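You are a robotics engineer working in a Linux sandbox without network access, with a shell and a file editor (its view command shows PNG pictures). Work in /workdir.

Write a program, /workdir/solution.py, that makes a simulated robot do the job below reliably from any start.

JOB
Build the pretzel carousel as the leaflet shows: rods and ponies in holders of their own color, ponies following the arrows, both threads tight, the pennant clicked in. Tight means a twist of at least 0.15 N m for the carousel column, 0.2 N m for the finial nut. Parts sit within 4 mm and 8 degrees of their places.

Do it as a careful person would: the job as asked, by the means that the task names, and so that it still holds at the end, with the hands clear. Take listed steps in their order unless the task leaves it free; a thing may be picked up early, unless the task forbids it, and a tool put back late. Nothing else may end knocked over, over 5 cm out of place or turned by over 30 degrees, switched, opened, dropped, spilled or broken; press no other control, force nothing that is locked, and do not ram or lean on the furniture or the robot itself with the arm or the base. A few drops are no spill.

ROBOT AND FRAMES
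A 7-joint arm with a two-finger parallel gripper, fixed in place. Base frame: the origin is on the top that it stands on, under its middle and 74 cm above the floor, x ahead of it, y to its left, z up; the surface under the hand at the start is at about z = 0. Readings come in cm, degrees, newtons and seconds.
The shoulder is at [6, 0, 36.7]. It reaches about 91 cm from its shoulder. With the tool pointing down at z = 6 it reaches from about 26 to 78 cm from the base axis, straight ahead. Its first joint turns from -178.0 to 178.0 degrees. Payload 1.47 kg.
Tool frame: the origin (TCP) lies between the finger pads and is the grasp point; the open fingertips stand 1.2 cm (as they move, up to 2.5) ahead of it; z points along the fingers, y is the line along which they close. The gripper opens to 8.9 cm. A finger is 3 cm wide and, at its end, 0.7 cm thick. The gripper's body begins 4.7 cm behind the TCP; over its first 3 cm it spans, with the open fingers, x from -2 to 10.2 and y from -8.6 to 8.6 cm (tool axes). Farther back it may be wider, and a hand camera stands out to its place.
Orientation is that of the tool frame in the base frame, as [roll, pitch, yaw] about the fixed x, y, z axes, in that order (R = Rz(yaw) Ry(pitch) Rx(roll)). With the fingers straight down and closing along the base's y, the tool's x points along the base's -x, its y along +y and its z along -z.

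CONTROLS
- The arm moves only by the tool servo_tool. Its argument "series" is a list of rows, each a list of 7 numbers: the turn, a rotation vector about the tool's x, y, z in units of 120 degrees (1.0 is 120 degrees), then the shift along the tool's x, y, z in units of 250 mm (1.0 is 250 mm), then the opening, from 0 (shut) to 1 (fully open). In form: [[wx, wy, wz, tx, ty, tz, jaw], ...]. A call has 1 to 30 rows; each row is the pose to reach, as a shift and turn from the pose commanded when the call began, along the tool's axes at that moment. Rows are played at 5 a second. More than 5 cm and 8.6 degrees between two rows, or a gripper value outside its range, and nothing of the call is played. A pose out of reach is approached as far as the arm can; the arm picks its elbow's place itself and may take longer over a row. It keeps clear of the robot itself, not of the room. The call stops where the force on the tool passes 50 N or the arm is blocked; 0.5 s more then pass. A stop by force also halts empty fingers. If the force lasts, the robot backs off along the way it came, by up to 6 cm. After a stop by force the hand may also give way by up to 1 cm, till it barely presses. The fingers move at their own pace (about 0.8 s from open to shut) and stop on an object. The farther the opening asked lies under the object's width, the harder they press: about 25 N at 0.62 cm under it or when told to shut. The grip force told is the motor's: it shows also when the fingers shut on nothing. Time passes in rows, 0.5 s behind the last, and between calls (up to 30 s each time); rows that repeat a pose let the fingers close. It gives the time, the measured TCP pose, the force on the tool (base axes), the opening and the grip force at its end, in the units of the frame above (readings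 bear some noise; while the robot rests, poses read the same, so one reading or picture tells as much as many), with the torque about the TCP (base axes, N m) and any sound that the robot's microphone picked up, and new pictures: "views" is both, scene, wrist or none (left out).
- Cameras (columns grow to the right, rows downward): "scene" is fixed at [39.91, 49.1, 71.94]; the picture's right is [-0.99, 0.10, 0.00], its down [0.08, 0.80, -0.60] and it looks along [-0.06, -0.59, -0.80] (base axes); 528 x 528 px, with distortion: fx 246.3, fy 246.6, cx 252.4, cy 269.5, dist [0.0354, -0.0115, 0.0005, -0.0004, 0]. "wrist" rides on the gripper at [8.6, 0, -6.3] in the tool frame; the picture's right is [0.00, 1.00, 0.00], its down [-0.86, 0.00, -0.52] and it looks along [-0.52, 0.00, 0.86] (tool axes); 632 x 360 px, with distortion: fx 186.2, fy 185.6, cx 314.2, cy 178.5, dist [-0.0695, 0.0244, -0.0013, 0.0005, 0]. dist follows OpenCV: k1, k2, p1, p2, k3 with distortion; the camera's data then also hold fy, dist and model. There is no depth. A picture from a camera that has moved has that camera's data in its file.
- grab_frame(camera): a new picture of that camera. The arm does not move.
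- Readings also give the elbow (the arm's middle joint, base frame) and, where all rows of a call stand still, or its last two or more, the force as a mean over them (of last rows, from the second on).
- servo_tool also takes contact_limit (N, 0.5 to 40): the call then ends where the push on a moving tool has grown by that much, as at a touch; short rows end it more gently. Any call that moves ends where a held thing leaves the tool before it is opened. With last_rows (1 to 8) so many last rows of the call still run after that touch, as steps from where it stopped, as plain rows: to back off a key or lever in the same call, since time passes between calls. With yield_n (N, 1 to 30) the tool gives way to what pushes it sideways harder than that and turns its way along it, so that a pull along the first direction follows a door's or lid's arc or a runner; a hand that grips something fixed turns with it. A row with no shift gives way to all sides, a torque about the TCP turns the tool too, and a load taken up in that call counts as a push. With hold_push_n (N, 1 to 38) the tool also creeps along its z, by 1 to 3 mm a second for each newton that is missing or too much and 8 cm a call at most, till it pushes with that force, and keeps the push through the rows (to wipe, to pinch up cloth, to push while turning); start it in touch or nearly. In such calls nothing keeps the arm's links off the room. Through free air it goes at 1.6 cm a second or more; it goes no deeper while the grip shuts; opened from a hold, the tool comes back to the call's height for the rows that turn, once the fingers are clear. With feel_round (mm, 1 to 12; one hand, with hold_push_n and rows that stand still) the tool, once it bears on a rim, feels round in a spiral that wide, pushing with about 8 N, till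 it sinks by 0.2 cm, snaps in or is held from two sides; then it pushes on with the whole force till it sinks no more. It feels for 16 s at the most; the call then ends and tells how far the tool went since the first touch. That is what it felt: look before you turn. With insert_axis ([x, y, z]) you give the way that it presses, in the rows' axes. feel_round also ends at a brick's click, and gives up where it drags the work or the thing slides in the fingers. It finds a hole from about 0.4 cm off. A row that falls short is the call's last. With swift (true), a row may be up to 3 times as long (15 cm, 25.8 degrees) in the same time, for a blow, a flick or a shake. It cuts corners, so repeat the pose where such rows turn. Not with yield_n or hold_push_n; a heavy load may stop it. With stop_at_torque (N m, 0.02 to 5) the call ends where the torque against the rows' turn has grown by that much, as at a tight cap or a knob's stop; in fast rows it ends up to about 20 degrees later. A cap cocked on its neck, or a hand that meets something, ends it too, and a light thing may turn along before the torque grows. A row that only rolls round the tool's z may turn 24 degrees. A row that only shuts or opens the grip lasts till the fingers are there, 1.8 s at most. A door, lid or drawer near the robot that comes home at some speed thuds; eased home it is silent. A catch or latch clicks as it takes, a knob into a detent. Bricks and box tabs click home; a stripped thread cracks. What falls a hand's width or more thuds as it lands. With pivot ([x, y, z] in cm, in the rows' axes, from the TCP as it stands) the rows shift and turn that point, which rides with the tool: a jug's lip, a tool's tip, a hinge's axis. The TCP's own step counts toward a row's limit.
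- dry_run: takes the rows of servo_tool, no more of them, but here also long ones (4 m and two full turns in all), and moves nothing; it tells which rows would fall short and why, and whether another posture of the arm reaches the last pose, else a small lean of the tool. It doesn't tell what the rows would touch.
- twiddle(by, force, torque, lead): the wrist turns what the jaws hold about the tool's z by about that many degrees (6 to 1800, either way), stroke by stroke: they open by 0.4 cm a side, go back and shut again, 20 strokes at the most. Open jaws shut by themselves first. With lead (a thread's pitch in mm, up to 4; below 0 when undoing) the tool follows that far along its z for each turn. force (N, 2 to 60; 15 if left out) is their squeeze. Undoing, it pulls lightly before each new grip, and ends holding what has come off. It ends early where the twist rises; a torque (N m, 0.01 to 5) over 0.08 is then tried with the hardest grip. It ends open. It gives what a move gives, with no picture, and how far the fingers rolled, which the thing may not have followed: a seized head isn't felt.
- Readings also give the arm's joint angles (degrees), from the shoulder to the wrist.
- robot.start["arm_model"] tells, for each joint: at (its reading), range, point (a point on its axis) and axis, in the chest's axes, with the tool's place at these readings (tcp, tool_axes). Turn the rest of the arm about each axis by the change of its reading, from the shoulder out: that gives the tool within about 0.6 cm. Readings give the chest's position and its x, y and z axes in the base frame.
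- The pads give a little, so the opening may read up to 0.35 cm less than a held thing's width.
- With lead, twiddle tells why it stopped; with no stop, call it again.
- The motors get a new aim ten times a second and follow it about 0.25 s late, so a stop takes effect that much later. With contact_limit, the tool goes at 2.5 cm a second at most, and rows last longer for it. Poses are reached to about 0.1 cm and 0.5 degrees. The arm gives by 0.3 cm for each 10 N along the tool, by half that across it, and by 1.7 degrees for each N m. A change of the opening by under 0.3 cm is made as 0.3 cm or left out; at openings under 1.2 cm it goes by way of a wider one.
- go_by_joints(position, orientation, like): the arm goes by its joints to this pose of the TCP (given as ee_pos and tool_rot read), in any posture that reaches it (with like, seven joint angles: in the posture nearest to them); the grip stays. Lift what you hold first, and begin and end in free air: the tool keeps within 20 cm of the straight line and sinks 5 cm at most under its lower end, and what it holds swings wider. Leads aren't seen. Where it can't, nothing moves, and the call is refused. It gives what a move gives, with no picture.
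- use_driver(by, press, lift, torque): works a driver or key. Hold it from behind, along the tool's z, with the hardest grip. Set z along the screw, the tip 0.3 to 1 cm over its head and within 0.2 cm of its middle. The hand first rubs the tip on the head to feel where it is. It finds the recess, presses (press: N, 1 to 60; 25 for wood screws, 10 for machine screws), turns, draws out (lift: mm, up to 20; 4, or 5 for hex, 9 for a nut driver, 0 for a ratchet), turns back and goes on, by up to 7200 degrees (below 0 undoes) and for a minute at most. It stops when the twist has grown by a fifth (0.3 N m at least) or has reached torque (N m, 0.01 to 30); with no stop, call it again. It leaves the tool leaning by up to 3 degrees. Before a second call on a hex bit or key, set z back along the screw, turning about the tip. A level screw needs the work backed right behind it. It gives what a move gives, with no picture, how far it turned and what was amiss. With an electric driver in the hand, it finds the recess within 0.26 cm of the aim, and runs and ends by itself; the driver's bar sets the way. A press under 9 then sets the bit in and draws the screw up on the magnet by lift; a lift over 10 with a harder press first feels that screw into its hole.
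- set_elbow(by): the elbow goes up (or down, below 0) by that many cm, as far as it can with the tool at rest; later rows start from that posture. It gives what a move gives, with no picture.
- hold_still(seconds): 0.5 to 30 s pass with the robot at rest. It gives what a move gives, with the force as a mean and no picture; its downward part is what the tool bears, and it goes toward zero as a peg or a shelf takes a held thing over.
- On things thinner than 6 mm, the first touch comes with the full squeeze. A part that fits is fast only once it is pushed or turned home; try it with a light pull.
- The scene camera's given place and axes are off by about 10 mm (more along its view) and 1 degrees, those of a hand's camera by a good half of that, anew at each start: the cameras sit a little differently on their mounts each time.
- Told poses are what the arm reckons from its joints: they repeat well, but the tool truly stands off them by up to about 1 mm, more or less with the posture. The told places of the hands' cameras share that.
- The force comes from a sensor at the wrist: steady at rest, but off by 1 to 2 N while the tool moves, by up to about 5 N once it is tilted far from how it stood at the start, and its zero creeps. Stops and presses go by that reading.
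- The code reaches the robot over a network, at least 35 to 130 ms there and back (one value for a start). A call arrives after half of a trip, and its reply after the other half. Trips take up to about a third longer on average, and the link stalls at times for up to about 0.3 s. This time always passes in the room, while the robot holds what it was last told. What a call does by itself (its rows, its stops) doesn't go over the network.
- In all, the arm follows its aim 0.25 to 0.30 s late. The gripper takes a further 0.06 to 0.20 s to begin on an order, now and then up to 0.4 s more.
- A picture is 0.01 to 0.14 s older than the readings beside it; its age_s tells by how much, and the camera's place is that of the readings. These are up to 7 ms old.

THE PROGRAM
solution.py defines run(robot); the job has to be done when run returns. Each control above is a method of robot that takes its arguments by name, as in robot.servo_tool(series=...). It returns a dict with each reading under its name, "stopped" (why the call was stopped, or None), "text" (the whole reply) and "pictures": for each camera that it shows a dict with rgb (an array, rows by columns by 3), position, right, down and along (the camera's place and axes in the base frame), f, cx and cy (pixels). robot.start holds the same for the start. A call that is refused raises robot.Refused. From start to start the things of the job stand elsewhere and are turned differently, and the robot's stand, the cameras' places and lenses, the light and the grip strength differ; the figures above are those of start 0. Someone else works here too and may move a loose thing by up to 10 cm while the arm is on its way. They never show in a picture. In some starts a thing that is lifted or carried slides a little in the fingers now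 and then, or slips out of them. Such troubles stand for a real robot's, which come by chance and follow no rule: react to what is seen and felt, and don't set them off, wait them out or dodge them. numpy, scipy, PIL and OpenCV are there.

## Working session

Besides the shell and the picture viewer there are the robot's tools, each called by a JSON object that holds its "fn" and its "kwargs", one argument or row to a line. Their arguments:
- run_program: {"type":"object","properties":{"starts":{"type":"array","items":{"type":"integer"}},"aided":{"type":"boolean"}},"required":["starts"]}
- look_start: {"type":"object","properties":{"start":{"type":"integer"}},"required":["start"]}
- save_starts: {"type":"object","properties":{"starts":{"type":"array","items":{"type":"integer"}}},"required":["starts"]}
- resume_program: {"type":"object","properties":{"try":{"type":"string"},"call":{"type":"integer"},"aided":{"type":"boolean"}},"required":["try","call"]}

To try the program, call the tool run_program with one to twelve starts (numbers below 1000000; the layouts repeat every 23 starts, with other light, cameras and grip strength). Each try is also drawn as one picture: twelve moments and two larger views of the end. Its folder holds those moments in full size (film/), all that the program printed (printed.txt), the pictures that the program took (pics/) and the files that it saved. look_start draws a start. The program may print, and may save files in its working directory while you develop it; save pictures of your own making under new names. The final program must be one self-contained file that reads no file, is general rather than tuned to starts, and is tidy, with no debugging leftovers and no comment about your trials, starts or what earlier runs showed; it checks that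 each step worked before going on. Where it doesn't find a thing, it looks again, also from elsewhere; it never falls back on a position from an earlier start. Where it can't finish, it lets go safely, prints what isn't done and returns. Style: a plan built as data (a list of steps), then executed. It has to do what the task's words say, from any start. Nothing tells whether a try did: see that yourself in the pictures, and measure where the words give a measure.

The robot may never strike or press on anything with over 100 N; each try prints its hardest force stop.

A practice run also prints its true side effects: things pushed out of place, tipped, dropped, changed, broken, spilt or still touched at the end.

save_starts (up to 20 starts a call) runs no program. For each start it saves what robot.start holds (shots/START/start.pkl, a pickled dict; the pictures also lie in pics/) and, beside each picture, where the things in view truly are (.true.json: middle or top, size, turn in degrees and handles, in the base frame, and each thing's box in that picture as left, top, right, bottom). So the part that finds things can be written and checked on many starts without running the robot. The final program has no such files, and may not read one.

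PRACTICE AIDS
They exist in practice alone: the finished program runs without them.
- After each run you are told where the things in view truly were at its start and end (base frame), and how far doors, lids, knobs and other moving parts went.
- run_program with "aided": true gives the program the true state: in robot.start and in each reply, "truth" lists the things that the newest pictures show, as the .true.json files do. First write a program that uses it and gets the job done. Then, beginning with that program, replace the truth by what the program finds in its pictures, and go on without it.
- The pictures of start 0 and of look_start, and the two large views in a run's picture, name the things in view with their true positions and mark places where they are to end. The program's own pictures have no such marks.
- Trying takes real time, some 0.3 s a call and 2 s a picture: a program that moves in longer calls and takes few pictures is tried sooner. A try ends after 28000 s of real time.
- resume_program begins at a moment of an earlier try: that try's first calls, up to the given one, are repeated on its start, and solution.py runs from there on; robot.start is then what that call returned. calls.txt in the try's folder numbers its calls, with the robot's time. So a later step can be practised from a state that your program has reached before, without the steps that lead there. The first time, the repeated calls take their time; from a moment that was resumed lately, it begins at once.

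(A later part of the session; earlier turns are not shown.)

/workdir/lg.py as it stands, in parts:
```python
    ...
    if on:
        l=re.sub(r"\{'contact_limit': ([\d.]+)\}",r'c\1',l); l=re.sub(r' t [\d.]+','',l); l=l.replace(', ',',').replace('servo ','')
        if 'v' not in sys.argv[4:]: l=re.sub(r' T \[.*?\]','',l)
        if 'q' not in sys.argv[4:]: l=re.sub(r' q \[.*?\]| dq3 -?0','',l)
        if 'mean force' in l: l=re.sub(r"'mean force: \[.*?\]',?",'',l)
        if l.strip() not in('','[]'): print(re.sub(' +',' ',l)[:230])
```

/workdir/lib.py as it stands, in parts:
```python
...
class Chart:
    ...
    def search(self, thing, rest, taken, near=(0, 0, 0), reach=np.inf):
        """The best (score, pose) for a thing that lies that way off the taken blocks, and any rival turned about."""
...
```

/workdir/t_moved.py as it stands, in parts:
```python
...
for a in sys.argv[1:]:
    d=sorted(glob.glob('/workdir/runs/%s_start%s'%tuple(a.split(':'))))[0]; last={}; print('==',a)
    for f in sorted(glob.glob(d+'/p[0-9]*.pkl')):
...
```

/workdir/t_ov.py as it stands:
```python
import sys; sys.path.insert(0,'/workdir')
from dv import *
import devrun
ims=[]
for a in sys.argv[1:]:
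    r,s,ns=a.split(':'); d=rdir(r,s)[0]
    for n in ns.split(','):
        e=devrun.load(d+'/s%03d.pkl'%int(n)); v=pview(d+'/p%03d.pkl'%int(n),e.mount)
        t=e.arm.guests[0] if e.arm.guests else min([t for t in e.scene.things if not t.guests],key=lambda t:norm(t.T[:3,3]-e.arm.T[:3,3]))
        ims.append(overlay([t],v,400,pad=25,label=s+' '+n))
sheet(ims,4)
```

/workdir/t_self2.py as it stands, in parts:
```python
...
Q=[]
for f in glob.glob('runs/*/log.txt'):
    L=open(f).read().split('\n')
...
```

{"fn": "run_program", "kwargs": {
  "starts": [3,16,19,22,1,2,4,5],
  "aided": true
}}

```text
start 3: the program ran to its end; ended at 1338 s after 653 calls; force stops 0; side effects: none; picture: runs/033_start3/film.png
truly, at the start (base frame, cm): carousel base middle [18.7, -35.5, 2.1], turned 94.0 degrees; rod guide middle [17.3, -52.6, 1.0], turned 88.0 degrees; pink pretzel rod middle [34.5, -18.8, 7.4], turned -86.0 degrees; white pretzel rod middle [23.1, -19.7, 7.4], turned -86.0 degrees; pink pretzel rod middle [30.7, -19.1, 7.4], turned -86.0 degrees; white pretzel rod middle [19.3, -19.9, 7.4], turned -86.0 degrees; pink pretzel rod middle [26.9, -19.4, 7.4], turned -86.0 degrees; white pretzel rod middle [15.6, -20.2, 7.4], turned -86.0 degrees; blue pony middle [29.3, -1.7, 4.0], turned 99.0 degrees; yellow pony middle [23.4, -2.7, 4.0], turned 99.0 degrees; purple pony middle [17.5, -3.7, 4.0], turned 99.0 degrees; blue pony middle [27.9, 6.8, 4.0], turned 99.0 degrees; yellow pony middle [22.0, 5.8, 4.0], turned 99.0 degrees; purple pony middle [16.1, 4.8, 4.0], turned 99.0 degrees; striped canopy middle [29.1, -73.4, 2.9], turned -151.0 degrees; carousel column middle [33.7, -43.2, 1.1], turned -177.0 degrees
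truly, at the end (base frame, cm): carousel base middle [18.7, -35.5, 2.1], turned 94.0 degrees; blue pony middle [19.2, -42.9, 5.6], turned 3.0 degrees; striped canopy middle [18.7, -35.6, 15.9], turned -157.0 degrees; finial nut middle [18.7, -35.5, 20.2], turned -99.0 degrees; pennant middle [18.7, -33.9, 22.7], turned 93.0 degrees; leaflet middle [-4.8, -36.1, 13.3], turned 85.0 degrees; rod holder middle [27.1, -19.4, 1.5], turned 94.0 degrees; peg block middle [30.0, -51.5, 1.2], turned 90.0 degrees
prepared
done: make room round the base
done: screw on the column
done: seat the rod guide
done: seat the pink rod
done: seat the pink rod
done: seat the pink rod
done: seat the white rod
done: seat the white rod
done: seat the white rod
done: seat the blue pony
seat the blue pony: the blue pony doesn't go in
done: make room round the base
seat the blue pony: the blue pony doesn't go in
done: make room round the base
seat the blue pony: the blue pony is not where it was
done: seat the blue pony
done: seat the yellow pony
done: seat the yellow pony
done: seat the purple pony
done: seat the purple pony
done: look over the base
done: seat the canopy
done: screw on the finial nut
done: click in the pennant

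start 16: the program ran to its end; ended at 978 s after 463 calls; force stops 0; side effects: none; picture: runs/033_start16/film.png
truly, at the start (base frame, cm): carousel base middle [26.6, 14.1, 2.1], turned -86.0 degrees; rod guide middle [32.8, 35.0, 1.0], turned -95.0 degrees; pink pretzel rod middle [23.3, -4.3, 7.4], turned 94.0 degrees; white pretzel rod middle [34.6, -3.5, 7.4], turned 94.0 degrees; pink pretzel rod middle [27.1, -4.0, 7.4], turned 94.0 degrees; white pretzel rod middle [38.4, -3.2, 7.4], turned 94.0 degrees; pink pretzel rod middle [30.8, -3.8, 7.4], turned 94.0 degrees; white pretzel rod middle [42.2, -2.9, 7.4], turned 94.0 degrees; blue pony middle [17.9, -18.0, 4.0], turned -73.0 degrees; yellow pony middle [23.7, -16.3, 4.0], turned -73.0 degrees; purple pony middle [29.4, -14.6, 4.0], turned -73.0 degrees; blue pony middle [20.4, -26.3, 4.0], turned -73.0 degrees; yellow pony middle [26.1, -24.6, 4.0], turned -73.0 degrees; purple pony middle [31.9, -22.9, 4.0], turned -73.0 degrees; striped canopy middle [38.2, 55.5, 2.9], turned 123.0 degrees; carousel column middle [7.1, 43.8, 1.1], turned 89.0 degrees
truly, at the end (base frame, cm): carousel base middle [34.0, 17.0, 2.1], turned -76.0 degrees; rod guide middle [34.0, 16.9, 11.4], turned -76.0 degrees; pink pretzel rod middle [35.1, 20.8, 8.8], turned -151.0 degrees; white pretzel rod middle [37.9, 17.9, 8.8], turned -136.0 degrees; pink pretzel rod middle [30.1, 16.0, 8.8], turned -91.0 degrees; white pretzel rod middle [31.2, 19.9, 8.8], turned 164.0 degrees; blue pony middle [23.5, -21.7, 1.4], turned -47.0 degrees; yellow pony middle [41.1, 14.8, 5.6], turned 74.0 degrees; purple pony middle [39.4, 22.1, 5.6], turned 133.0 degrees; blue pony middle [17.0, -30.2,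 1.0], turned -180.0 degrees; yellow pony middle [26.9, 19.1, 5.6], turned -107.0 degrees; striped canopy middle [38.2, 55.5, 2.9], turned 123.0 degrees; carousel column middle [34.0, 17.0, 11.2], turned 153.0 degrees; finial nut middle [11.4, 47.7, 1.4], turned -98.0 degrees; pennant middle [19.2, -6.5, 3.3], turned -86.0 degrees; peg block middle [20.0, 31.5, 1.2], turned -90.0 degrees
prepared
done: make room round the base
done: screw on the column
seat the rod guide: the base is not where it was
done: make room round the base
done: seat the rod guide
done: seat the white rod
done: seat the white rod
done: seat the white rod
done: seat the pink rod
done: seat the pink rod
done: seat the pink rod
done: seat the purple pony
done: seat the yellow pony
seat the blue pony: the blue pony is not where it was
seat the blue pony: no grip serves for the blue pony
done: seat the purple pony
done: seat the yellow pony
seat the blue pony: the blue pony is not where it was
seat the blue pony: the blue pony is not where it was
seat the blue pony: no grip serves for the blue pony
seat the blue pony: no grip serves for the blue pony
seat the blue pony: no grip serves for the blue pony
seat the blue pony: no grip serves for the blue pony
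seat the blue pony: no grip serves for the blue pony
seat the blue pony: no grip serves for the blue pony
seat the blue pony: no grip serves for the blue pony
seat the blue pony: no grip serves for the blue pony
seat the blue pony: no grip serves for the blue pony
seat the blue pony: no grip serves for the blue pony
seat the blue pony: no grip serves for the blue pony
seat the blue pony: no grip serves for the blue pony
seat the blue pony: no grip serves for the blue pony
seat the blue pony: no grip serves for the blue pony
not done: seat the blue pony
not done: seat the blue pony
not done: look over the base
not done: seat the canopy
not done: screw on the finial nut
not done: click in the pennant

start 19: the program ran to its end; ended at 1270 s after 590 calls; force stops 1, the hardest at 62 N; side effects: none; picture: runs/033_start19/film.png
truly, at the start (base frame, cm): carousel base middle [32.3, 36.0, 2.1], turned -86.0 degrees; rod guide middle [34.8, 56.5, 1.0], turned -165.0 degrees; pink pretzel rod middle [20.9, 21.8, 7.4], turned 87.0 degrees; white pretzel rod middle [32.3, 21.2, 7.4], turned 87.0 degrees; pink pretzel rod middle [24.7, 21.6, 7.4], turned 87.0 degrees; white pretzel rod middle [36.1, 21.0, 7.4], turned 87.0 degrees; pink pretzel rod middle [28.5, 21.4, 7.4], turned 87.0 degrees; white pretzel rod middle [39.9, 20.8, 7.4], turned 87.0 degrees; blue pony middle [28.3, 1.9, 4.0], turned -54.0 degrees; yellow pony middle [33.1, 5.4, 4.0], turned -54.0 degrees; purple pony middle [37.9, 9.0, 4.0], turned -54.0 degrees; blue pony middle [33.3, -5.1, 4.0], turned -54.0 degrees; yellow pony middle [38.2, -1.5, 4.0], turned -54.0 degrees; purple pony middle [43.0, 2.0, 4.0], turned -54.0 degrees; striped canopy middle [33.2, 77.6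, 2.9], turned 54.0 degrees; carousel column middle [14.8, 33.2, 1.1], turned 4.0 degrees
truly, at the end (base frame, cm): carousel base middle [32.6, 36.1, 2.1], turned -85.0 degrees; purple pony middle [38.4, 40.2, 5.6], turned 125.0 degrees; blue pony middle [31.9, 43.7, 5.6], turned -175.0 degrees; striped canopy middle [32.7, 36.1, 15.9], turned 64.0 degrees; finial nut middle [32.6, 36.1, 20.2], turned 162.0 degrees; pennant middle [32.9, 37.7, 22.7], turned 79.0 degrees; leaflet middle [55.5, 38.5, 13.3], turned -93.0 degrees; rod holder middle [28.3, 21.4, 1.5], turned -93.0 degrees; peg block middle [20.0, 51.5, 1.2], turned -90.0 degrees; pony board middle [35.8, 1.9, 1.1], turned -54.0 degrees
prepared
done: make room round the base
done: screw on the column
done: seat the rod guide
done: seat the white rod
done: seat the white rod
done: seat the white rod
done: seat the pink rod
done: seat the pink rod
done: seat the pink rod
done: seat the purple pony
done: seat the purple pony
done: seat the yellow pony
done: seat the blue pony
done: seat the yellow pony
seat the blue pony: go_by_joints was refused: it found no way there; nothing moved
seat the blue pony: go_by_joints was refused: it found no way there; nothing moved
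done: seat the blue pony
done: look over the base
done: seat the canopy
screw on the finial nut: the finial nut took a twist of only 0.00 N m
screw on the finial nut: the arm was stopped on its way: the force on the tool passed its limit at 62 N (the readings are from after the stop); the commanded pose is now the measured one
done: screw on the finial nut
done: click in the pennant

start 22: the program ran to its end; ended at 1324 s after 685 calls; force stops 0; side effects: none; picture: runs/033_start22/film.png
truly, at the start (base frame, cm): carousel base middle [39.5, 8.1, 2.1], turned 51.0 degrees; rod guide middle [64.7, 13.2, 1.0], turned -137.0 degrees; pink pretzel rod middle [25.6, -1.4, 7.4], turned 43.0 degrees; white pretzel rod middle [33.4, -9.8, 7.4], turned 43.0 degrees; pink pretzel rod middle [28.2, -4.2, 7.4], turned 43.0 degrees; white pretzel rod middle [35.9, -12.6, 7.4], turned 43.0 degrees; pink pretzel rod middle [30.8, -7.0, 7.4], turned 43.0 degrees; white pretzel rod middle [38.5, -15.4, 7.4], turned 43.0 degrees; blue pony middle [16.9, -14.5, 4.0], turned -126.0 degrees; yellow pony middle [21.7, -18.0, 4.0], turned -126.0 degrees; purple pony middle [26.6, -21.5, 4.0], turned -126.0 degrees; blue pony middle [11.9, -21.5, 4.0], turned -126.0 degrees; yellow pony middle [16.7, -25.0, 4.0], turned -126.0 degrees; purple pony middle [21.6, -28.5, 4.0], turned -126.0 degrees; striped canopy middle [79.3, 26.1, 2.9], turned -147.0 degrees; carousel column middle [47.1, 28.2, 1.1], turned -6.0 degrees
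truly, at the end (base frame, cm): carousel base middle [39.4, 8.1, 2.1], turned 51.0 degrees; rod guide middle [39.5, 8.2, 11.4], turned -130.0 degrees; pink pretzel rod middle [42.5, 5.6, 8.8], turned -9.0 degrees; white pretzel rod middle [43.1, 9.6, 8.8], turned -69.0 degrees; pink pretzel rod middle [35.7, 6.7, 8.8], turned -54.0 degrees; white pretzel rod middle [38.7, 4.2, 8.8], turned 6.0 degrees; pink pretzel rod middle [40.1, 12.0, 8.8], turned 133.0 degrees; white pretzel rod middle [36.3, 10.7, 8.8], turned -84.0 degrees; blue pony middle [34.7, 2.4, 5.6], turned -40.0 degrees; yellow pony middle [23.3, -20.4, 2.5], turned -41.0 degrees; purple pony middle [26.9, -21.6, 4.0], turned -125.0 degrees; blue pony middle [44.2, 13.9, 5.6], turned 141.0 degrees; yellow pony middle [36.9, 15.1, 5.6], turned -160.0 degrees; purple pony middle [22.8, -26.6, 3.6], turned -125.0 degrees; striped canopy middle [79.3, 26.1, 2.9], turned -147.0 degrees; carousel column middle [39.4, 8.1, 11.2], turned 163.0 degrees
column
done: seat the rod guide
done: seat the white rod
done: seat the white rod
done: seat the white rod
done: seat the pink rod
done: seat the pink rod
done: seat the pink rod
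seat the purple pony: there is no free way
seat the purple pony: there is no free way
seat the purple pony: there is no free way
seat the purple pony: there is no free way
seat the purple pony: the purple pony is not where it was
seat the purple pony: no grip serves for the purple pony
seat the yellow pony: go_by_joints was refused: it found no way there; nothing moved
done: seat the yellow pony
seat the yellow pony: the yellow pony is not where it was
seat the yellow pony: no grip serves for the yellow pony
seat the blue pony: go_by_joints was refused: it found no way there; nothing moved
seat the blue pony: the blue pony doesn't go in
done: make room round the base
seat the blue pony: the blue pony doesn't go in
done: make room round the base
seat the blue pony: the blue pony is not where it was
seat the blue pony: go_by_joints was refused: it found no way there; nothing moved
done: seat the blue pony
seat the blue pony: go_by_joints was refused: it found no way there; nothing moved
done: seat the blue pony
seat the purple pony: no grip serves for the purple pony
seat the yellow pony: no grip serves for the yellow pony
seat the purple pony: no grip serves for the purple pony
seat the yellow pony: no grip serves for the yellow pony
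seat the purple pony: no grip serves for the purple pony
seat the yellow pony: no grip serves for the yellow pony
seat the purple pony: no grip serves for the purple pony
seat the purple pony: no grip serves for the purple pony
seat the yellow pony: no grip serves for the yellow pony
seat the purple pony: no grip serves for the purple pony
seat the purple pony: no grip serves for the purple pony
seat the yellow pony: no grip serves for the yellow pony
seat the purple pony: no grip serves for the purple pony
seat the purple pony: no grip serves for the purple pony
seat the yellow pony: no grip serves for the yellow pony
seat the purple pony: no grip serves for the purple pony
seat the purple pony: no grip serves for the purple pony
seat the yellow pony: no grip serves for the yellow pony
seat the purple pony: no grip serves for the purple pony
not done: seat the purple pony
not done: seat the purple pony
not done: seat the yellow pony
not done: look over the base
not done: seat the canopy
not done: screw on the finial nut
not done: click in the pennant

start 1: the simulator could not run this start; take another

start 2: the program ran to its end; ended at 1638 s after 729 calls; force stops 0; side effects: none; picture: runs/033_start2/film.png
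truly, at the start (base frame, cm): carousel base middle [25.0, 28.5, 2.1], turned 0.0 degrees; rod guide middle [6.9, 35.1, 1.0], turned 116.0 degrees; pink pretzel rod middle [41.4, 18.6, 7.4], turned -176.0 degrees; white pretzel rod middle [40.5, 30.0, 7.4], turned -176.0 degrees; pink pretzel rod middle [41.1, 22.4, 7.4], turned -176.0 degrees; white pretzel rod middle [40.2, 33.8, 7.4], turned -176.0 degrees; pink pretzel rod middle [40.8, 26.2, 7.4], turned -176.0 degrees; white pretzel rod middle [39.9, 37.6, 7.4], turned -176.0 degrees; blue pony middle [50.9, 27.3, 4.0], turned -9.0 degrees; yellow pony middle [51.8, 33.2, 4.0], turned -9.0 degrees; purple pony middle [52.7, 39.1, 4.0], turned -9.0 degrees; blue pony middle [59.4, 26.0, 4.0], turned -9.0 degrees; yellow pony middle [60.3, 31.9, 4.0], turned -9.0 degrees; purple pony middle [61.2, 37.9, 4.0], turned -9.0 degrees; striped canopy middle [-19.2, 39.5, 2.9], turned -39.0 degrees; carousel column middle [18.4, 40.5, 1.1], turned -2.0 degrees
truly, at the end (base frame, cm): carousel base middle [57.1, 0.0, 2.1], turned 0.0 degrees; white pretzel rod middle [57.1, 4.0, 8.8], turned 149.0 degrees; pink pretzel rod middle [53.6, 2.0, 8.8], turned -120.0 degrees; white pretzel rod middle [53.6, -2.0, 8.8], turned 0.0 degrees; pink pretzel rod middle [60.5, 2.0, 8.8], turned -90.0 degrees; blue pony middle [64.4, -0.1, 5.6], turned 89.0 degrees; yellow pony middle [60.8, 6.3, 5.6], turned 150.0 degrees; purple pony middle [53.4, 6.4, 5.6], turned -151.0 degrees; blue pony middle [49.7, 0.0, 5.6], turned -90.0 degrees; yellow pony middle [53.3, -6.4, 5.6], turned -32.0 degrees; striped canopy middle [57.1, 0.0, 15.9], turned -11.0 degrees; carousel column middle [57.1, 0.0, 11.2], turned -134.0 degrees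; finial nut middle [57.1, 0.0, 20.2], turned 133.0 degrees; pennant middle [58.7, 0.0, 22.7], turned 1.0 degrees; rod holder middle [40.9, 25.8, 1.5], turned 5.0 degrees; pony board middle [56.8, 33.0, 1.1], turned -7.0 degrees
prepared
done: make room round the base
done: screw on the column
done: seat the rod guide
done: seat the white rod
done: seat the pink rod
done: seat the white rod
done: seat the pink rod
done: seat the pink rod
done: seat the white rod
done: seat the blue pony
done: seat the yellow pony
done: seat the blue pony
seat the purple pony: the arm was stopped on its way: the held thing left the tool; the commanded pose is now the measured one
seat the purple pony: the purple pony is not where it was
seat the purple pony: the purple pony is not where it was
seat the purple pony: the purple pony is not where it was
seat the purple pony: the purple pony is not where it was
seat the purple pony: the purple pony is not where it was
seat the purple pony: the purple pony doesn't go in
done: seat the purple pony
done: seat the yellow pony
done: seat the purple pony
done: look over the base
done: seat the canopy
done: screw on the finial nut
done: click in the pennant

start 4: the program ran to its end; ended at 1898 s after 933 calls; force stops 0; side effects: none; picture: runs/033_start4/film.png
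truly, at the start (base frame, cm): carousel base middle [35.2, -26.1, 2.1], turned 180.0 degrees; rod guide middle [56.5, -33.5, 1.0], turned -167.0 degrees; pink pretzel rod middle [18.9, -21.5, 7.4], turned 4.0 degrees; white pretzel rod middle [19.7, -32.9, 7.4], turned 4.0 degrees; pink pretzel rod middle [19.1, -25.3, 7.4], turned 4.0 degrees; white pretzel rod middle [20.0, -36.7, 7.4], turned 4.0 degrees; pink pretzel rod middle [19.4, -29.1, 7.4], turned 4.0 degrees; white pretzel rod middle [20.2, -40.5, 7.4], turned 4.0 degrees; blue pony middle [9.3, -20.2, 4.0], turned 178.0 degrees; yellow pony middle [9.1, -26.2, 4.0], turned 178.0 degrees; purple pony middle [8.9, -32.2, 4.0], turned 178.0 degrees; blue pony middle [0.7, -20.0, 4.0], turned 178.0 degrees; yellow pony middle [0.5, -26.0, 4.0], turned 178.0 degrees; purple pony middle [0.3, -32.0, 4.0], turned 178.0 degrees; striped canopy middle [79.6, -41.2, 2.9], turned -129.0 degrees; carousel column middle [74.1, -20.9, 1.1], turned -106.0 degrees
truly, at the end (base frame, cm): carousel base middle [35.4, -26.4, 2.1], turned 177.0 degrees; pink pretzel rod middle [31.8, -28.2, 8.8], turned -122.0 degrees; white pretzel rod middle [35.2, -30.4, 8.8], turned 28.0 degrees; blue pony middle [27.9, -26.1, 5.6], turned -93.0 degrees; yellow pony middle [31.3, -32.6, 5.6], turned -33.0 degrees; purple pony middle [38.7, -33.0, 5.6], turned 27.0 degrees; striped canopy middle [35.3, -26.4, 15.9], turned -126.0 degrees; carousel column middle [35.4, -26.4, 11.2], turned -2.0 degrees; finial nut middle [35.3, -26.4, 20.2], turned 8.0 degrees; pennant middle [33.7, -26.8, 22.7], turned -167.0 degrees; rod holder middle [19.4, -28.9, 1.5], turned -176.0 degrees; peg block middle [51.5, -20.0, 1.2], turned -180.0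 degrees; leaflet middle [26.6, -55.6, 13.3], turned -178.0 degrees; pony board middle [4.6, -26.1, 1.1], turned 178.0 degrees
prepared
done: make room round the base
done: screw on the column
done: seat the rod guide
done: seat the white rod
done: seat the white rod
done: seat the white rod
done: seat the pink rod
done: seat the pink rod
done: seat the pink rod
seat the purple pony: the purple pony doesn't go in
done: make room round the base
seat the purple pony: the purple pony doesn't go in
done: make room round the base
seat the purple pony: the purple pony doesn't go in
seat the purple pony: the purple pony is not where it was
done: seat the purple pony
done: seat the purple pony
seat the yellow pony: the yellow pony doesn't go in
done: make room round the base
done: seat the yellow pony
done: seat the yellow pony
done: seat the blue pony
seat the blue pony: something is in the way
seat the blue pony: the blue pony is not where it was
done: seat the blue pony
done: look over the base
done: seat the canopy
screw on the finial nut: the finial nut took a twist of only 0.11 N m
done: screw on the finial nut
done: click in the pennant

start 5: the program did not end by itself; ended at 1408 s after 700 calls; force stops 0; side effects: none; picture: runs/033_start5/film.png
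truly, at the start (base frame, cm): carousel base middle [31.0, 34.9, 2.1], turned -82.0 degrees; rod guide middle [31.9, 55.8, 1.0], turned -103.0 degrees; pink pretzel rod middle [21.3, 16.5, 7.4], turned 95.0 degrees; white pretzel rod middle [32.7, 17.5, 7.4], turned 95.0 degrees; pink pretzel rod middle [25.1, 16.8, 7.4], turned 95.0 degrees; white pretzel rod middle [36.5, 17.8, 7.4], turned 95.0 degrees; pink pretzel rod middle [28.9, 17.2, 7.4], turned 95.0 degrees; white pretzel rod middle [40.3, 18.1, 7.4], turned 95.0 degrees; blue pony middle [25.3, 4.6, 4.0], turned -101.0 degrees; yellow pony middle [31.2, 3.5, 4.0], turned -101.0 degrees; purple pony middle [37.1, 2.3, 4.0], turned -101.0 degrees; blue pony middle [23.7, -3.8, 4.0], turned -101.0 degrees; yellow pony middle [29.6, -5.0, 4.0], turned -101.0 degrees; purple pony middle [35.4, -6.1, 4.0], turned -101.0 degrees; striped canopy middle [35.6, 76.8, 2.9], turned -144.0 degrees; carousel column middle [13.1, 37.9, 1.1], turned 40.0 degrees
truly, at the end (base frame, cm): carousel base middle [31.0, 34.8, 2.1], turned -82.0 degrees; rod guide middle [31.0, 34.9, 11.4], turned -19.0 degrees; pink pretzel rod middle [32.4, 38.6, 8.8], turned 134.0 degrees; white pretzel rod middle [35.0, 35.4, 8.8], turned 23.0 degrees; pink pretzel rod middle [33.5, 31.7, 8.8], turned -53.0 degrees; white pretzel rod middle [29.5, 31.1, 8.8], turned -157.0 degrees; pink pretzel rod middle [27.0, 34.2, 8.8], turned -81.0 degrees; white pretzel rod middle [28.5, 37.9, 8.8], turned -112.0 degrees; blue pony middle [25.4, 4.6, 4.0], turned -102.0 degrees; yellow pony middle [31.3, 3.4, 4.0], turned -102.0 degrees; purple pony middle [25.1, 30.4, 5.6], turned -52.0 degrees; blue pony middle [23.6, -3.9, 4.0], turned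 -102.0 degrees; yellow pony middle [29.5, -5.1, 4.0], turned -102.0 degrees; striped canopy middle [35.6, 76.8, 2.9], turned -144.0 degrees; carousel column middle [31.0, 34.8, 11.2], turned 149.0 degrees; finial nut middle [18.9, 62.9, 1.4], turned -92.0 degrees
prepared
done: make room round the base
done: screw on the column
done: seat the rod guide
done: seat the white rod
done: seat the white rod
done: seat the white rod
done: seat the pink rod
done: seat the pink rod
done: seat the pink rod
done: seat the purple pony
seat the purple pony: the arm was stopped on its way: the held thing left the tool; the commanded pose is now the measured one
seat the purple pony: the purple pony is not where it was
seat the purple pony: the purple pony is not where it was
seat the purple pony: the purple pony is not where it was
seat the purple pony: the purple pony is not where it was
seat the purple pony: the purple pony is not where it was
seat the purple pony: the purple pony is not where it was
seat the purple pony: the purple pony is not where it was
seat the purple pony: the purple pony is not where it was
seat the yellow pony: the purple pony is not where it was
seat the yellow pony: the purple pony is not where it was
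seat the yellow pony: the purple pony is not where it was
seat the yellow pony: the purple pony is not where it was
```

```bash
cd /workdir && cat > ctx.py <<'E'
import sys,re,glob
# ctx.py run:start pattern occurrence before after
d=sorted(glob.glob('/workdir/runs/%s_start%s'%tuple(sys.argv[1].split(':'))))[0]
L=open(d+'/log.txt').read().split('\n'); I=[i for i,l in enumerate(L) if re.search(sys.argv[2],l)]; i=I[int(sys.argv[3])]
for l in L[max(0,i-int(sys.argv[4])):i+int(sys.argv[5])+1]:
    l=re.sub(r"\{'contact_limit': ([\d.]+)\}",r'c\1',l); l=re.sub(r' t [\d.]+','',l); l=l.replace(', ',',').replace('servo ','').replace("['stopped in ",'[').replace('go_by','go')
    if 'v' not in sys.argv[6:]: l=re.sub(r' T \[.*?\]','',l)
    if 'q' not in sys.argv[6:]: l=re.sub(r' q \[.*?\]| dq3 -?\d\b| dq \d\b','',l)
    l=re.sub(r"'mean force: \[.*?\]',?",'',l); l=re.sub(r'-?0\.0\b|-0\. ','0 ',l)
    if re.match(r'\d+ pic',l): print(l.split()[-1],end=''); continue
    if l.strip() not in('','[]'): print(re.sub(' +',' ',l)[:200])
E
ls runs/033_start1 2>/dev/null | head -3; grep -c . runs/033_start5/log.txt; tail -3 runs/033_start5/log.txt | cut -c1-200; grep -h 'end real' runs/033*/log.txt; python ctx.py 033:3 "doesn't go in" 0 62 2
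```

```text
job0034.pkl
job0053.pkl
job0070.pkl
876
694 go_by  dq 2 t 1405.6 [42.2, 18.48, 21.1] [167.5, -27.3, -37.5] F [0.7, -0.9, 0.0] T [0.09, 0.09, -0.03] w 6.45 q [42, 4, -2, 135, -36, 55, 106]
695 go_by  dq 1 t 1407.5 [22.14, -11.96, 22.64] [179.7, -60.0, -119.6] F [1.0, -0.7, -0.8] T [-0.06, 0.12, -0.16] w 6.45 q [12, -12, 1, 162, -40, 82, 157]
696 pic p236
## end real 1054s cpu 141s mem 432
## end real 1731s cpu 82s mem 209
## end real 1797s cpu 137s mem 421
## end real 1648s cpu 176s mem 410
## end real 1761s cpu 73s mem 352
## end real 2347s cpu 119s mem 342
271 n13 d13.20 [28.04,6.68,19.75] [-179.9,15.0,9.8] F [-0.8,0.4,-0.2] w 5.27
272 go [36.33,-16.06,27.36] [-180 ,14.7,-38.2] F [-0.7,0.3,0.1] w 5.27
273 go [19.14,-43.22,19.33] [179.9,14.9,-86.6] F [-0.6,0.2,0.4] w 5.17
p067 fit blue pony HELD n72 m0.28 [0 -0.1 -0.11] [-0.2 0. 0. ] | err [ 0.03 -0.02] z0 15.3/14.9 tilt 9 dyaw 0.4
 fit blue pony HELD n71 m0.25 [0 0.01 -0.08] [ 0.3 0 0 ] | err [-0.06 -0.03] z0 14.9/14.9 tilt 9 dyaw 0.4
 fit blue pony HELD n75 m0.27 [ 0. 0 -0.12] [-0.7 0. 0 ] | err [-0.1 -0.03] z0 14.3/14.9 tilt 9 dyaw 0.4
 fit blue pony HELD n73 m0.30 [0 -0.07 0.16] [-1.6 0 0. ] | err [-0.08 -0.03] z0 16.1/14.9 tilt 9 dyaw 0.4
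 fit base n299 m0.77 [-0.19 0.16 -0.04] [0. 0. 0.2] | err [-0.11 -0.05] z0 0 /0 tilt 0 dyaw -0.4
275 c7.0 n5 d9.34 [19.02,-43.07,9.97] [179.9,15.0,-86.4] F [-0.4,0 ,0.3] w 5.17
p068 fit blue pony HELD n71 m0.25 [0 -0.11 -0.14] [-1. 0. 0.] | err [-0.03 0.02] z0 5.9/5.6 tilt 9 dyaw 0.6
 fit blue pony HELD n71 m0.23 [0 -0.03 -0.01] [-0.4 0 0. ] | err [-0.07 0.02] z0 5.6/5.6 tilt 9 dyaw 0.6
 fit blue pony HELD n75 m0.20 [0 -0.03 -0.17] [-1.8 0. 0. ] | err [-0.15 0.02] z0 4.9/5.6 tilt 9 dyaw 0.6
 fit blue pony HELD n72 m0.17 [ 0. 0.07 -0.03] [0.4 0. 0. ] | err [-0.14 0.02] z0 6.5/5.6 tilt 9 dyaw 0.6
 fit base n162 m0.70 [ 0.04 0. -0.09] [ 0. 0. -0.2] | err [-0.08 -0.05] z0 -0.1/0 tilt 0 dyaw -0.6
277 c7.0 n2 d1.50 [19.06,-43.08,8.54] [179.9,15.0,-86.4] F [-0.5,-0.1,0.1] w 5.17
278 c3.0 n30 d2.90 [19.05,-43.07,7.64] [179.9,15.0,-86.4] F [-0.7,0 ,0.5] w 5.17
 [row 11: TOUCH']
279 c4.0 n23 d2.14 [19.04,-43.07,7.6] [179.9,15.0,-86.4] F [-0.5,-0.1,0.3] w 5.17
 [row 4: TOUCH']
p069 fit blue pony HELD n64 m0.22 [ 0. -0.1 -0.06] [0.1 0. 0. ] | err [0.04 0.03] z0 3.6/3.2 tilt 10 dyaw -0.4
 fit blue pony HELD n60 m0.32 [0 -0.03 0.02] [ 0.3 0 0. ] | err [-0.02 0.02] z0 3.2/3.2 tilt 10 dyaw -0.4
 fit blue pony HELD n59 m0.24 [0 -0.01 -0.04] [-0.2 0 0. ] | err [-0.07 0.02] z0 2.7/3.2 tilt 10 dyaw -0.4
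 fit blue pony HELD n74 m0.15 [0. 0.05 0.03] [-0.3 0. 0. ] | err [-0.14 0.02] z0 4.2/3.2 tilt 10 dyaw -0.4
 fit base n97 m0.57 [-0.01 0.03 -0.05] [0. 0. 0.] | err [-0.09 -0.02] z0 -0.1/0 tilt 0 dyaw -0.6
281 n2 d0.40 [19.04,-43.06,8.0] [179.9,15.0,-86.9] F [-0.5,-0.2,0.1] w 5.17
282 c3.0 n26 d2.50 [19.05,-43.09,7.61] [179.9,15.0,-86.9] F [-0.7,-0.1,0.8] w 5.17
 [row 7: TOUCH']
283 c4.0 n23 d2.11 [19.05,-43.1,7.58] [179.9,15.0,-86.9] F [-0.7,-0.3,0.1] w 5.17
 [row 4: TOUCH']
284 n2 d0.43 [19.25,-43.07,7.97] [-179.8,15.0,-86.5] F [-0.7,-0.1,0.2] w 5.17
285 c3.0 n26 d2.48 [19.22,-43.06,7.58] [-179.8,14.9,-86.5] F [-0.8,0.1,0.2] w 5.17
 [row 7: TOUCH']
286 c4.0 n22 d2.08 [19.23,-43.07,7.57] [-179.8,14.9,-86.5] F [-0.3,-0.1,0.2] w 5.17
 [row 4: TOUCH']
287 n2 d0.50 [18.95,-42.94,8.0] [-179.8,15.0,-86.5] F [-0.6,-0.3,0.1] w 5.17
288 c3.0 n26 d2.47 [18.95,-43.05,7.49] [-179.8,14.9,-86.5] F [-0.7,-0.4,0.7] w 5.17
 [row 7: TOUCH']
289 c4.0 n21 d1.99 [18.95,-43.04,7.49] [-179.8,14.9,-86.5] F [-0.6,-0.7,0.6] w 5.17
 [row 3: TOUCH']
290 n2 d0.46 [19.06,-42.74,7.87] [179.6,15.3,-86.7] F [-0.7,-0.1,0 ] w 5.17
291 c3.0 n25 d2.39 [19.09,-42.85,7.67] [179.6,15.3,-86.7] F [-0.6,-0.4,0.3] w 5.17
 [row 6: TOUCH']
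292 c4.0 n23 d2.17 [19.03,-42.81,7.43] [179.6,15.3,-86.7] F [-0.5,-1.1,0 ] w 5.17
 [row 6: TOUCH']
293 n2 d0.59 [19.11,-43.2,7.86] [-179.8,14.9,-86.5] F [-0.7,0 ,0.1] w 5.17
294 c3.0 n25 d2.33 [19.11,-43.22,7.66] [-179.8,14.9,-86.5] F [-0.6,-0.1,0.3] w 5.17
 [row 4: TOUCH']
295 c4.0 n23 d2.16 [19.1,-43.23,7.65] [-179.8,14.9,-86.5] F [-0.7,0.1,0.3] w 5.17
 [row 4: TOUCH']
296 n2 d0.50 [19.3,-43.05,8.09] [-179.8,14.9,-86.5] F [-0.6,-0.1,0.2] w 5.17
297 c3.0 n27 d2.55 [19.3,-43.08,7.59] [-179.8,14.9,-86.5] F [-0.7,-0.2,0.2] w 5.17
 [row 8: TOUCH']
298 c4.0 n22 d2.09 [19.29,-43.09,7.57] [-179.8,14.9,-86.5] F [-0.7,0 ,0.1] w 5.17
 [row 3: TOUCH']
299 n2 d0.63 [18.83,-43.02,7.98] [179.7,14.8,-86.7] F [-0.5,-0.1,-0.2] w 5.17
300 c3.0 n26 d2.47 [18.85,-43.06,7.49] [179.7,14.8,-86.6] F [-0.5,0.1,0.2] w 5.17
 [row 8: TOUCH']
301 c4.0 n21 d1.99 [18.85,-43.07,7.47] [179.7,14.8,-86.6] F [-0.4,0 ,-0.1] w 5.17
 [row 4: TOUCH']
## seat the blue pony: the blue pony doesn't go in [630s]
302 n2 d1.05 [19.0,-43.09,8.54] [179.7,15.2,-86.7] F [-0.6,0 ,-0.2] w 5.17
303 n11 d10.84 [19.14,-43.29,19.35] [179.7,15.2,-86.7] F [-0.4,0 ,-0.1] w 5.17
```

```bash
cd /workdir && sed -i "s/^for l in L\[/P=''\nfor l in L[/; s/^    if re.match(r'\\\\d+ pic'/    if ' HELD ' in l and ' HELD ' in P: continue\n    P=l\n    if re.match(r'\\\\d+ pic'/" ctx.py && python ctx.py 033:2 "left the tool; the" 0 9 0; echo; python ctx.py 033:5 "left the tool; the" 0 9 0; echo;  python ctx.py 033:16 "## seat the blue" 0 14 0; for s in 2 5 16 22 4 3; do echo == $s; grep "locate.*pony" runs/033_start$s/log.txt | cut -c1-130 | head -8; done
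```

```text
p084 fit purple pony n67 m0.81 [-0.07 0.06 -0.02] [ 0. 0 0.7] | err [0.07 0.11] z0 1.0/1.0 tilt 0 dyaw 1.2
360 c7.0 n2 d1.90 [52.93,38.96,6.55] [-179.8,14.8,-97.1] F [0.5,-0.3,-0.3] w 6.44
361 c4.0 n6 d1.60 [52.88,38.94,4.93] [-179.8,14.8,-97.1] F [0.4,-0.4,0.2] w 6.44
362 n1 d0.00 [52.87,38.94,4.93] [-179.8,14.8,-96.6] F [0.4,0 ,-0.1] w 5.29
363 n3 d1.60 [52.85,38.99,6.54] [-179.8,14.8,-96.6] F [0.2,-0.1,-0.4] w 5.29
364 n13 d13.20 [52.86,39.11,19.73] [-179.8,14.8,-96.6] F [0.4,-0.4,-0.2] w 5.29
365 go dq 126 [55.21,26.38,19.46] [-179.7,14.7,-15.9] F [0.2,-1.0,0.5] w 4.81
 ['heard: thud','stopped: the held thing left the tool']
## seat the purple pony: the arm was stopped on its way: the held thing left the tool; the commanded pose is now the measured one [782s]

274 n1 d0.00 [35.3,-6.29,5.45] [180 ,14.8,169.2] F [0.3,-1.2,-0.3] w 5.29
275 n3 d1.60 [35.29,-6.27,7.05] [180 ,14.8,169.2] F [0.6,-0.8,-0.5] w 5.29
276 n8 d7.24 [41.07,-7.39,11.34] [180 ,14.9,169.3] F [0.5,-1.0,-0.1] w 5.29
276 go_joints REFUSED it found no way there; nothing moved {'position': [55.4,9.0,30.6],'like': [41.4,-7.3,-29.1,137.7,-39.5,25.1,-55.7],'orientation': [151.1,11.4,97.1]}
276 go_joints REFUSED it found no way there; nothing moved {'position': [55.0,-0.7,21.1],'like': [34.0,6.8,-41.3,141.0,-74.9,2.1,-66.8],'orientation': [162.8,29.7,130.7]}
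277 go [49.71,-4.35,15.75] [174.1,26.5,152.2] F [0 ,-1.0,-0.1] w 5.29
278 go [55.02,-0.62,21.14] [162.9,29.6,130.8] F [-0.2,-1.0,-0.6] w 5.29
279 go [55.7,8.35,30.14] [151.8,12.5,98.6] F [0 ,-1.2,-0.1] w 4.75
 ['stopped: the held thing left the tool']
## seat the purple pony: the arm was stopped on its way: the held thing left the tool; the commanded pose is now the measured one [615s]

331 n1 d0.00 [26.79,19.02,19.82] [178.2,15.0,163.0] F [-0.3,0.2,0.4] w 6.43
332 go [26.82,19.07,25.88] [178.1,15.0,163.0] F [-0.3,0.3,0.4] w 6.43
333 go [20.21,-26.28,19.8] [-179.9,22.2,-163.7] F [0 ,0.2,0.4] w 6.43
p083 fit blue pony n65 m0.82 [ 0.03 -0.25 -0.01] [ 0. 0 0.5] | err [-0.11 -0.02] z0 1.0/1.0 tilt 0 dyaw 0.9
335 c7.0 n5 d11.30 [20.28,-26.54,8.47] [-179.9,22.2,-163.1] F [-0.2,0.1,0.4] w 6.43
p084 fit blue pony n67 m0.66 [ 0.06 0.05 -0.03] [0 0 0.2] | err [-0.05 0.03] z0 1.0/1.0 tilt 0 dyaw 1.1
337 c7.0 n2 d1.90 [20.34,-26.46,6.58] [-179.9,22.2,-163.0] F [-0.1,0.1,0.4] w 6.43
338 c4.0 n6 d1.60 [20.35,-26.54,4.97] [-179.9,22.2,-163.0] F [-0.2,0.1,0.4] w 6.43
339 n1 d0.00 [20.34,-26.53,4.98] [-179.9,22.2,-163.0] F [-0.1,0.2,0.6] w 5.28
340 n3 d1.60 [20.33,-26.45,6.57] [-179.9,22.2,-163.0] F [0 ,0.1,0.2] w 5.28
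341 n13 d13.20 [20.26,-26.31,19.81] [-179.8,22.1,-163.1] F [-0.2,0.3,0.2] w 4.75
 [row 13: the held thing left the tool']
## seat the blue pony: the blue pony is not where it was [815s]
== 2
   locate purple pony 3 conv 0.54 tilt 34 | at [58.4, 28.5, 2.1] err [-0.03 -0.44  0.19] tilt 74
   locate purple pony 6 conv 0.54 tilt 42 | at [58.4, 28.5, 2.1] err [-0.1  -0.25 -0.17] tilt 74
   locate purple pony 13 conv 0.58 tilt 50 | at [58.4, 28.5, 2.1] err [-0.01 -0.17 -0.05] tilt 74
   locate purple pony 3 conv 0.69 tilt 74 | at [58.3, 28.5, 2.1] err [ 0.06 -0.04  0.01] tilt 74
   locate purple pony 3 conv 0.71 tilt 74 | at [58.8, 28.4, 2.1] err [0.1  0.05 0.02] tilt 74
   locate purple pony 3 conv 0.71 tilt 76 | at [59.1, 28.4, 2.1] err [0.09 0.08 0.04] tilt 74
   locate purple pony 3 conv 0.68 tilt 72 | at [60.0, 28.6, 2.1] err [ 0.08 -0.01  0.05] tilt 75
   locate purple pony 3 conv 0.64 tilt 79 | at [54.6, 26.6, 3.6] err [ 0.16 -0.03 -0.03] tilt 80
== 5
   locate purple pony 3 conv 0.25 tilt 1 | at [25.1, 30.4, 5.6] err [ 1.192e+01  9.120e+00 -1.000e-02] tilt 0
   locate purple pony 6 conv 0.21 tilt 0 | at [25.1, 30.4, 5.6] err [ 1.172e+01  9.070e+00 -1.000e-02] tilt 0
   locate purple pony 13 conv 0.45 tilt 74 | at [25.1, 30.4, 5.6] err [11.21  8.92 -3.72] tilt 0
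   locate purple pony 3 conv 0.14 tilt 4 | at [25.1, 30.4, 5.6] err [11.3   8.78 -0.  ] tilt 0
   locate purple pony 6 conv 0.10 tilt 50 | at [25.1, 30.4, 5.6] err [11.3  -1.14  3.49] tilt 0
   locate purple pony 13 conv 0.32 tilt 97 | at [25.1, 30.4, 5.6] err [11.77  9.37 -2.85] tilt 0
   locate purple pony 3 conv 0.14 tilt 0 | at [60.5, 15.0, 0.7] err [-4.78 -5.1   2.3 ] tilt 90
   locate purple pony 6 conv 0.14 tilt 170 | at [25.1, 30.4, 5.6] err [11.14 -1.81  4.16] tilt 0
== 16
   locate blue pony 3 conv 0.62 tilt 90 | at [17.0, -30.2, 1.0] err [-0.02  0.07 -0.6 ] tilt 87
   locate blue pony 3 conv 0.41 tilt 151 | at [21.7, -19.2, 1.4] err [0.41 0.13 1.17] tilt 90
   locate blue pony 6 conv 0.86 tilt 89 | at [21.7, -19.2, 1.4] err [ 0.   -0.02 -0.05] tilt 90
   locate blue pony 3 conv 0.46 tilt 90 | at [17.0, -30.2, 1.0] err [-0.3  -0.23 -0.6 ] tilt 86
   locate blue pony 6 conv 0.38 tilt 145 | at [23.5, -21.7, 1.4] err [0.24 0.23 0.68] tilt 90
   locate blue pony 14 conv 0.90 tilt 88 | at [23.5, -21.7, 1.4] err [-0.06 -0.02 -0.05] tilt 90
== 22
   locate purple pony 3 conv 0.75 tilt 69 | at [23.0, -26.6, 3.6] err [ 0.03 -0.02  0.05] tilt 67
   locate yellow pony 3 conv 0.42 tilt 176 | at [23.3, -20.5, 2.5] err [-0.95 -0.46  0.47] tilt 90
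   locate yellow pony 6 conv 0.43 tilt 32 | at [23.3, -20.5, 2.5] err [-1.58  0.67 -0.85] tilt 90
   locate yellow pony 13 conv 0.49 tilt 111 | at [23.3, -20.5, 2.5] err [ 0.31 -0.18 -0.04] tilt 90
   locate blue pony 3 conv 0.74 tilt 31 | at [16.4, -24.0, 4.5] err [-0.02 -0.08 -0.06] tilt 30
== 4
   locate pony tray 3 conv 0.72 tilt 0 
   locate purple pony 3 conv 0.40 tilt 69 | at [1.8, -32.1, 3.6] err [ 0.61 -0.5   1.27] tilt 50
   locate purple pony 6 conv 0.68 tilt 51 | at [1.8, -32.1, 3.6] err [-0.12 -0.04 -0.05] tilt 50
   locate blue pony 3 conv 0.86 tilt 90 | at [0.2, -40.2, 0.4] err [ 0.01 -0.04 -0.  ] tilt 90
   locate blue pony 3 conv 0.78 tilt 90 | at [47.6, 5.6, 0.4] err [ 0.03 -0.09 -0.  ] tilt 90
== 3
   locate blue pony 3 conv 0.56 tilt 52 | at [29.6, -3.1, 3.6] err [ 0.03 -0.   -0.02] tilt 49
   locate blue pony 6 conv 0.68 tilt 50 | at [29.6, -3.1, 3.6] err [ 0.01 -0.05 -0.04] tilt 49
```

```bash
cd /workdir && python ctx.py 033:3 "doesn't go in" 0 70 -62; python ctx.py 033:4 "purple pony doesn't go in" 0 78 -56 | cut -c1-130; python t_ov.py 033:3:67,68 033:4:66,67
```

```text
 fit blue pony n63 m0.89 [ 0.01 0.05 -0.01] [0 0. 0.1] | err [ 0.07 -0.09] z0 1.0/1.0 tilt 0 dyaw -0.6
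265 c7.0 n5 d11.30 [28.12,6.73,8.49] [-179.9,14.9,9.3] F [-0.7,0.4,0.1] w 6.51
p066 fit blue pony n65 m0.71 [-0.01 0.02 -0.01] [ 0. 0 0.5] | err [ 0.06 -0.07] z0 1.0/1.0 tilt 0 dyaw -0.1
267 c7.0 n2 d1.90 [28.09,6.72,6.49] [-179.9,15.0,9.8] F [-0.7,0.4,0.1] w 6.51
268 c4.0 n5 d1.60 [28.07,6.71,4.9] [-179.9,15.0,9.8] F [-0.8,0.6,0.1] w 6.51
269 n1 d0.00 [28.06,6.71,4.9] [-179.9,15.0,9.8] F [-0.8,0.6,0.3] w 5.27
270 n3 d1.60 [28.04,6.72,6.58] [-179.9,15.0,9.8] F [-0.8,0.4,0 ] w 5.27
271 n13 d13.20 [28.04,6.68,19.75] [-179.9,15.0,9.8] F [-0.8,0.4,-0.2] w 5.27
p060 fit pink rod n39 m0.85 [-0.11 -0.03 0.01] [0.1 0.4 0. ] | err [ 0.05 -0.06] z0 2.6/2.6 tilt 0
## done: seat the pink rod [527s]
246 n1 d0.00 [35.34,-22.07,28.6] [-179.9,14.9,59.3] F [0.6,0.7,-0.2] w 6.52
247 go [0.35,-31.07,10.48] [-179.9,15.0,88.6] F [0.7,0.2,0.2] w 6.52
p061 fit purple pony n67 m0.88 [-0.04 0.05 0 ] [0 0. 0.4] | err [-0.03 -0.01] z0 1.0/1.0 tilt 0 dyaw 0.7
249 c7.0 n2 d1.69 [0.31,-31.44,8.86] [-179.8,15.0,88.6] F [0.5,0.4,-0.1] w 6.52
p062 fit purple pony n67 m0.75 [-0.01 -0.01 0 ] [0 0. -0.] | err [-0.04 -0.02] z0 1.0/1.0 tilt 0 dyaw 0.6
251 c7.0 n2 d1.90 [0.2,-31.96,7.04] [-179.8,15.1,88.6] F [0 ,0.5,-0.2] w 6.52
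252 c4.0 n6 d1.60 [0.31,-31.96,5.43] [-179.8,15.0,88.6] F [0.5,0.6,0 ] w 6.52
253 n1 d0.00 [0.31,-31.95,5.41] [-179.8,15.0,88.6] F [0.5,0.6,-0.1] w 5.32
254 n3 d1.60 [0.28,-31.96,7.02] [-179.8,15.1,88.5] F [0.5,0.6,-0.5] w 5.32
255 n4 d3.59 [0.37,-31.06,10.55] [179.9,14.9,88.5] F [0.5,0.7,0.1] w 5.32
255 go_joints REFUSED it found no way there; nothing moved {'position': [8.3,-47.7,14.9],'like': [-53.9,17.0,-29.0,135.5,-42.5,21.
256 go [0.49,-42.18,12.36] [179.9,23.9,50.4] F [-0.1,0.5,0.2] w 5.2
257 go [8.3,-47.76,14.99] [166.7,22.6,6.4] F [0.1,0.2,0.5] w 5.2
258 go [39.01,-32.76,19.88] [-179.9,15.1,-60.4] F [0.1,0.3,0 ] w 5.16
p063 fit purple pony HELD n74 m0.23 [ 0. -0.06 0.09] [ 0.4 0. 0 ] | err [0.05 0.05] z0 15.6/14.8 tilt 10 dyaw 0.6
```

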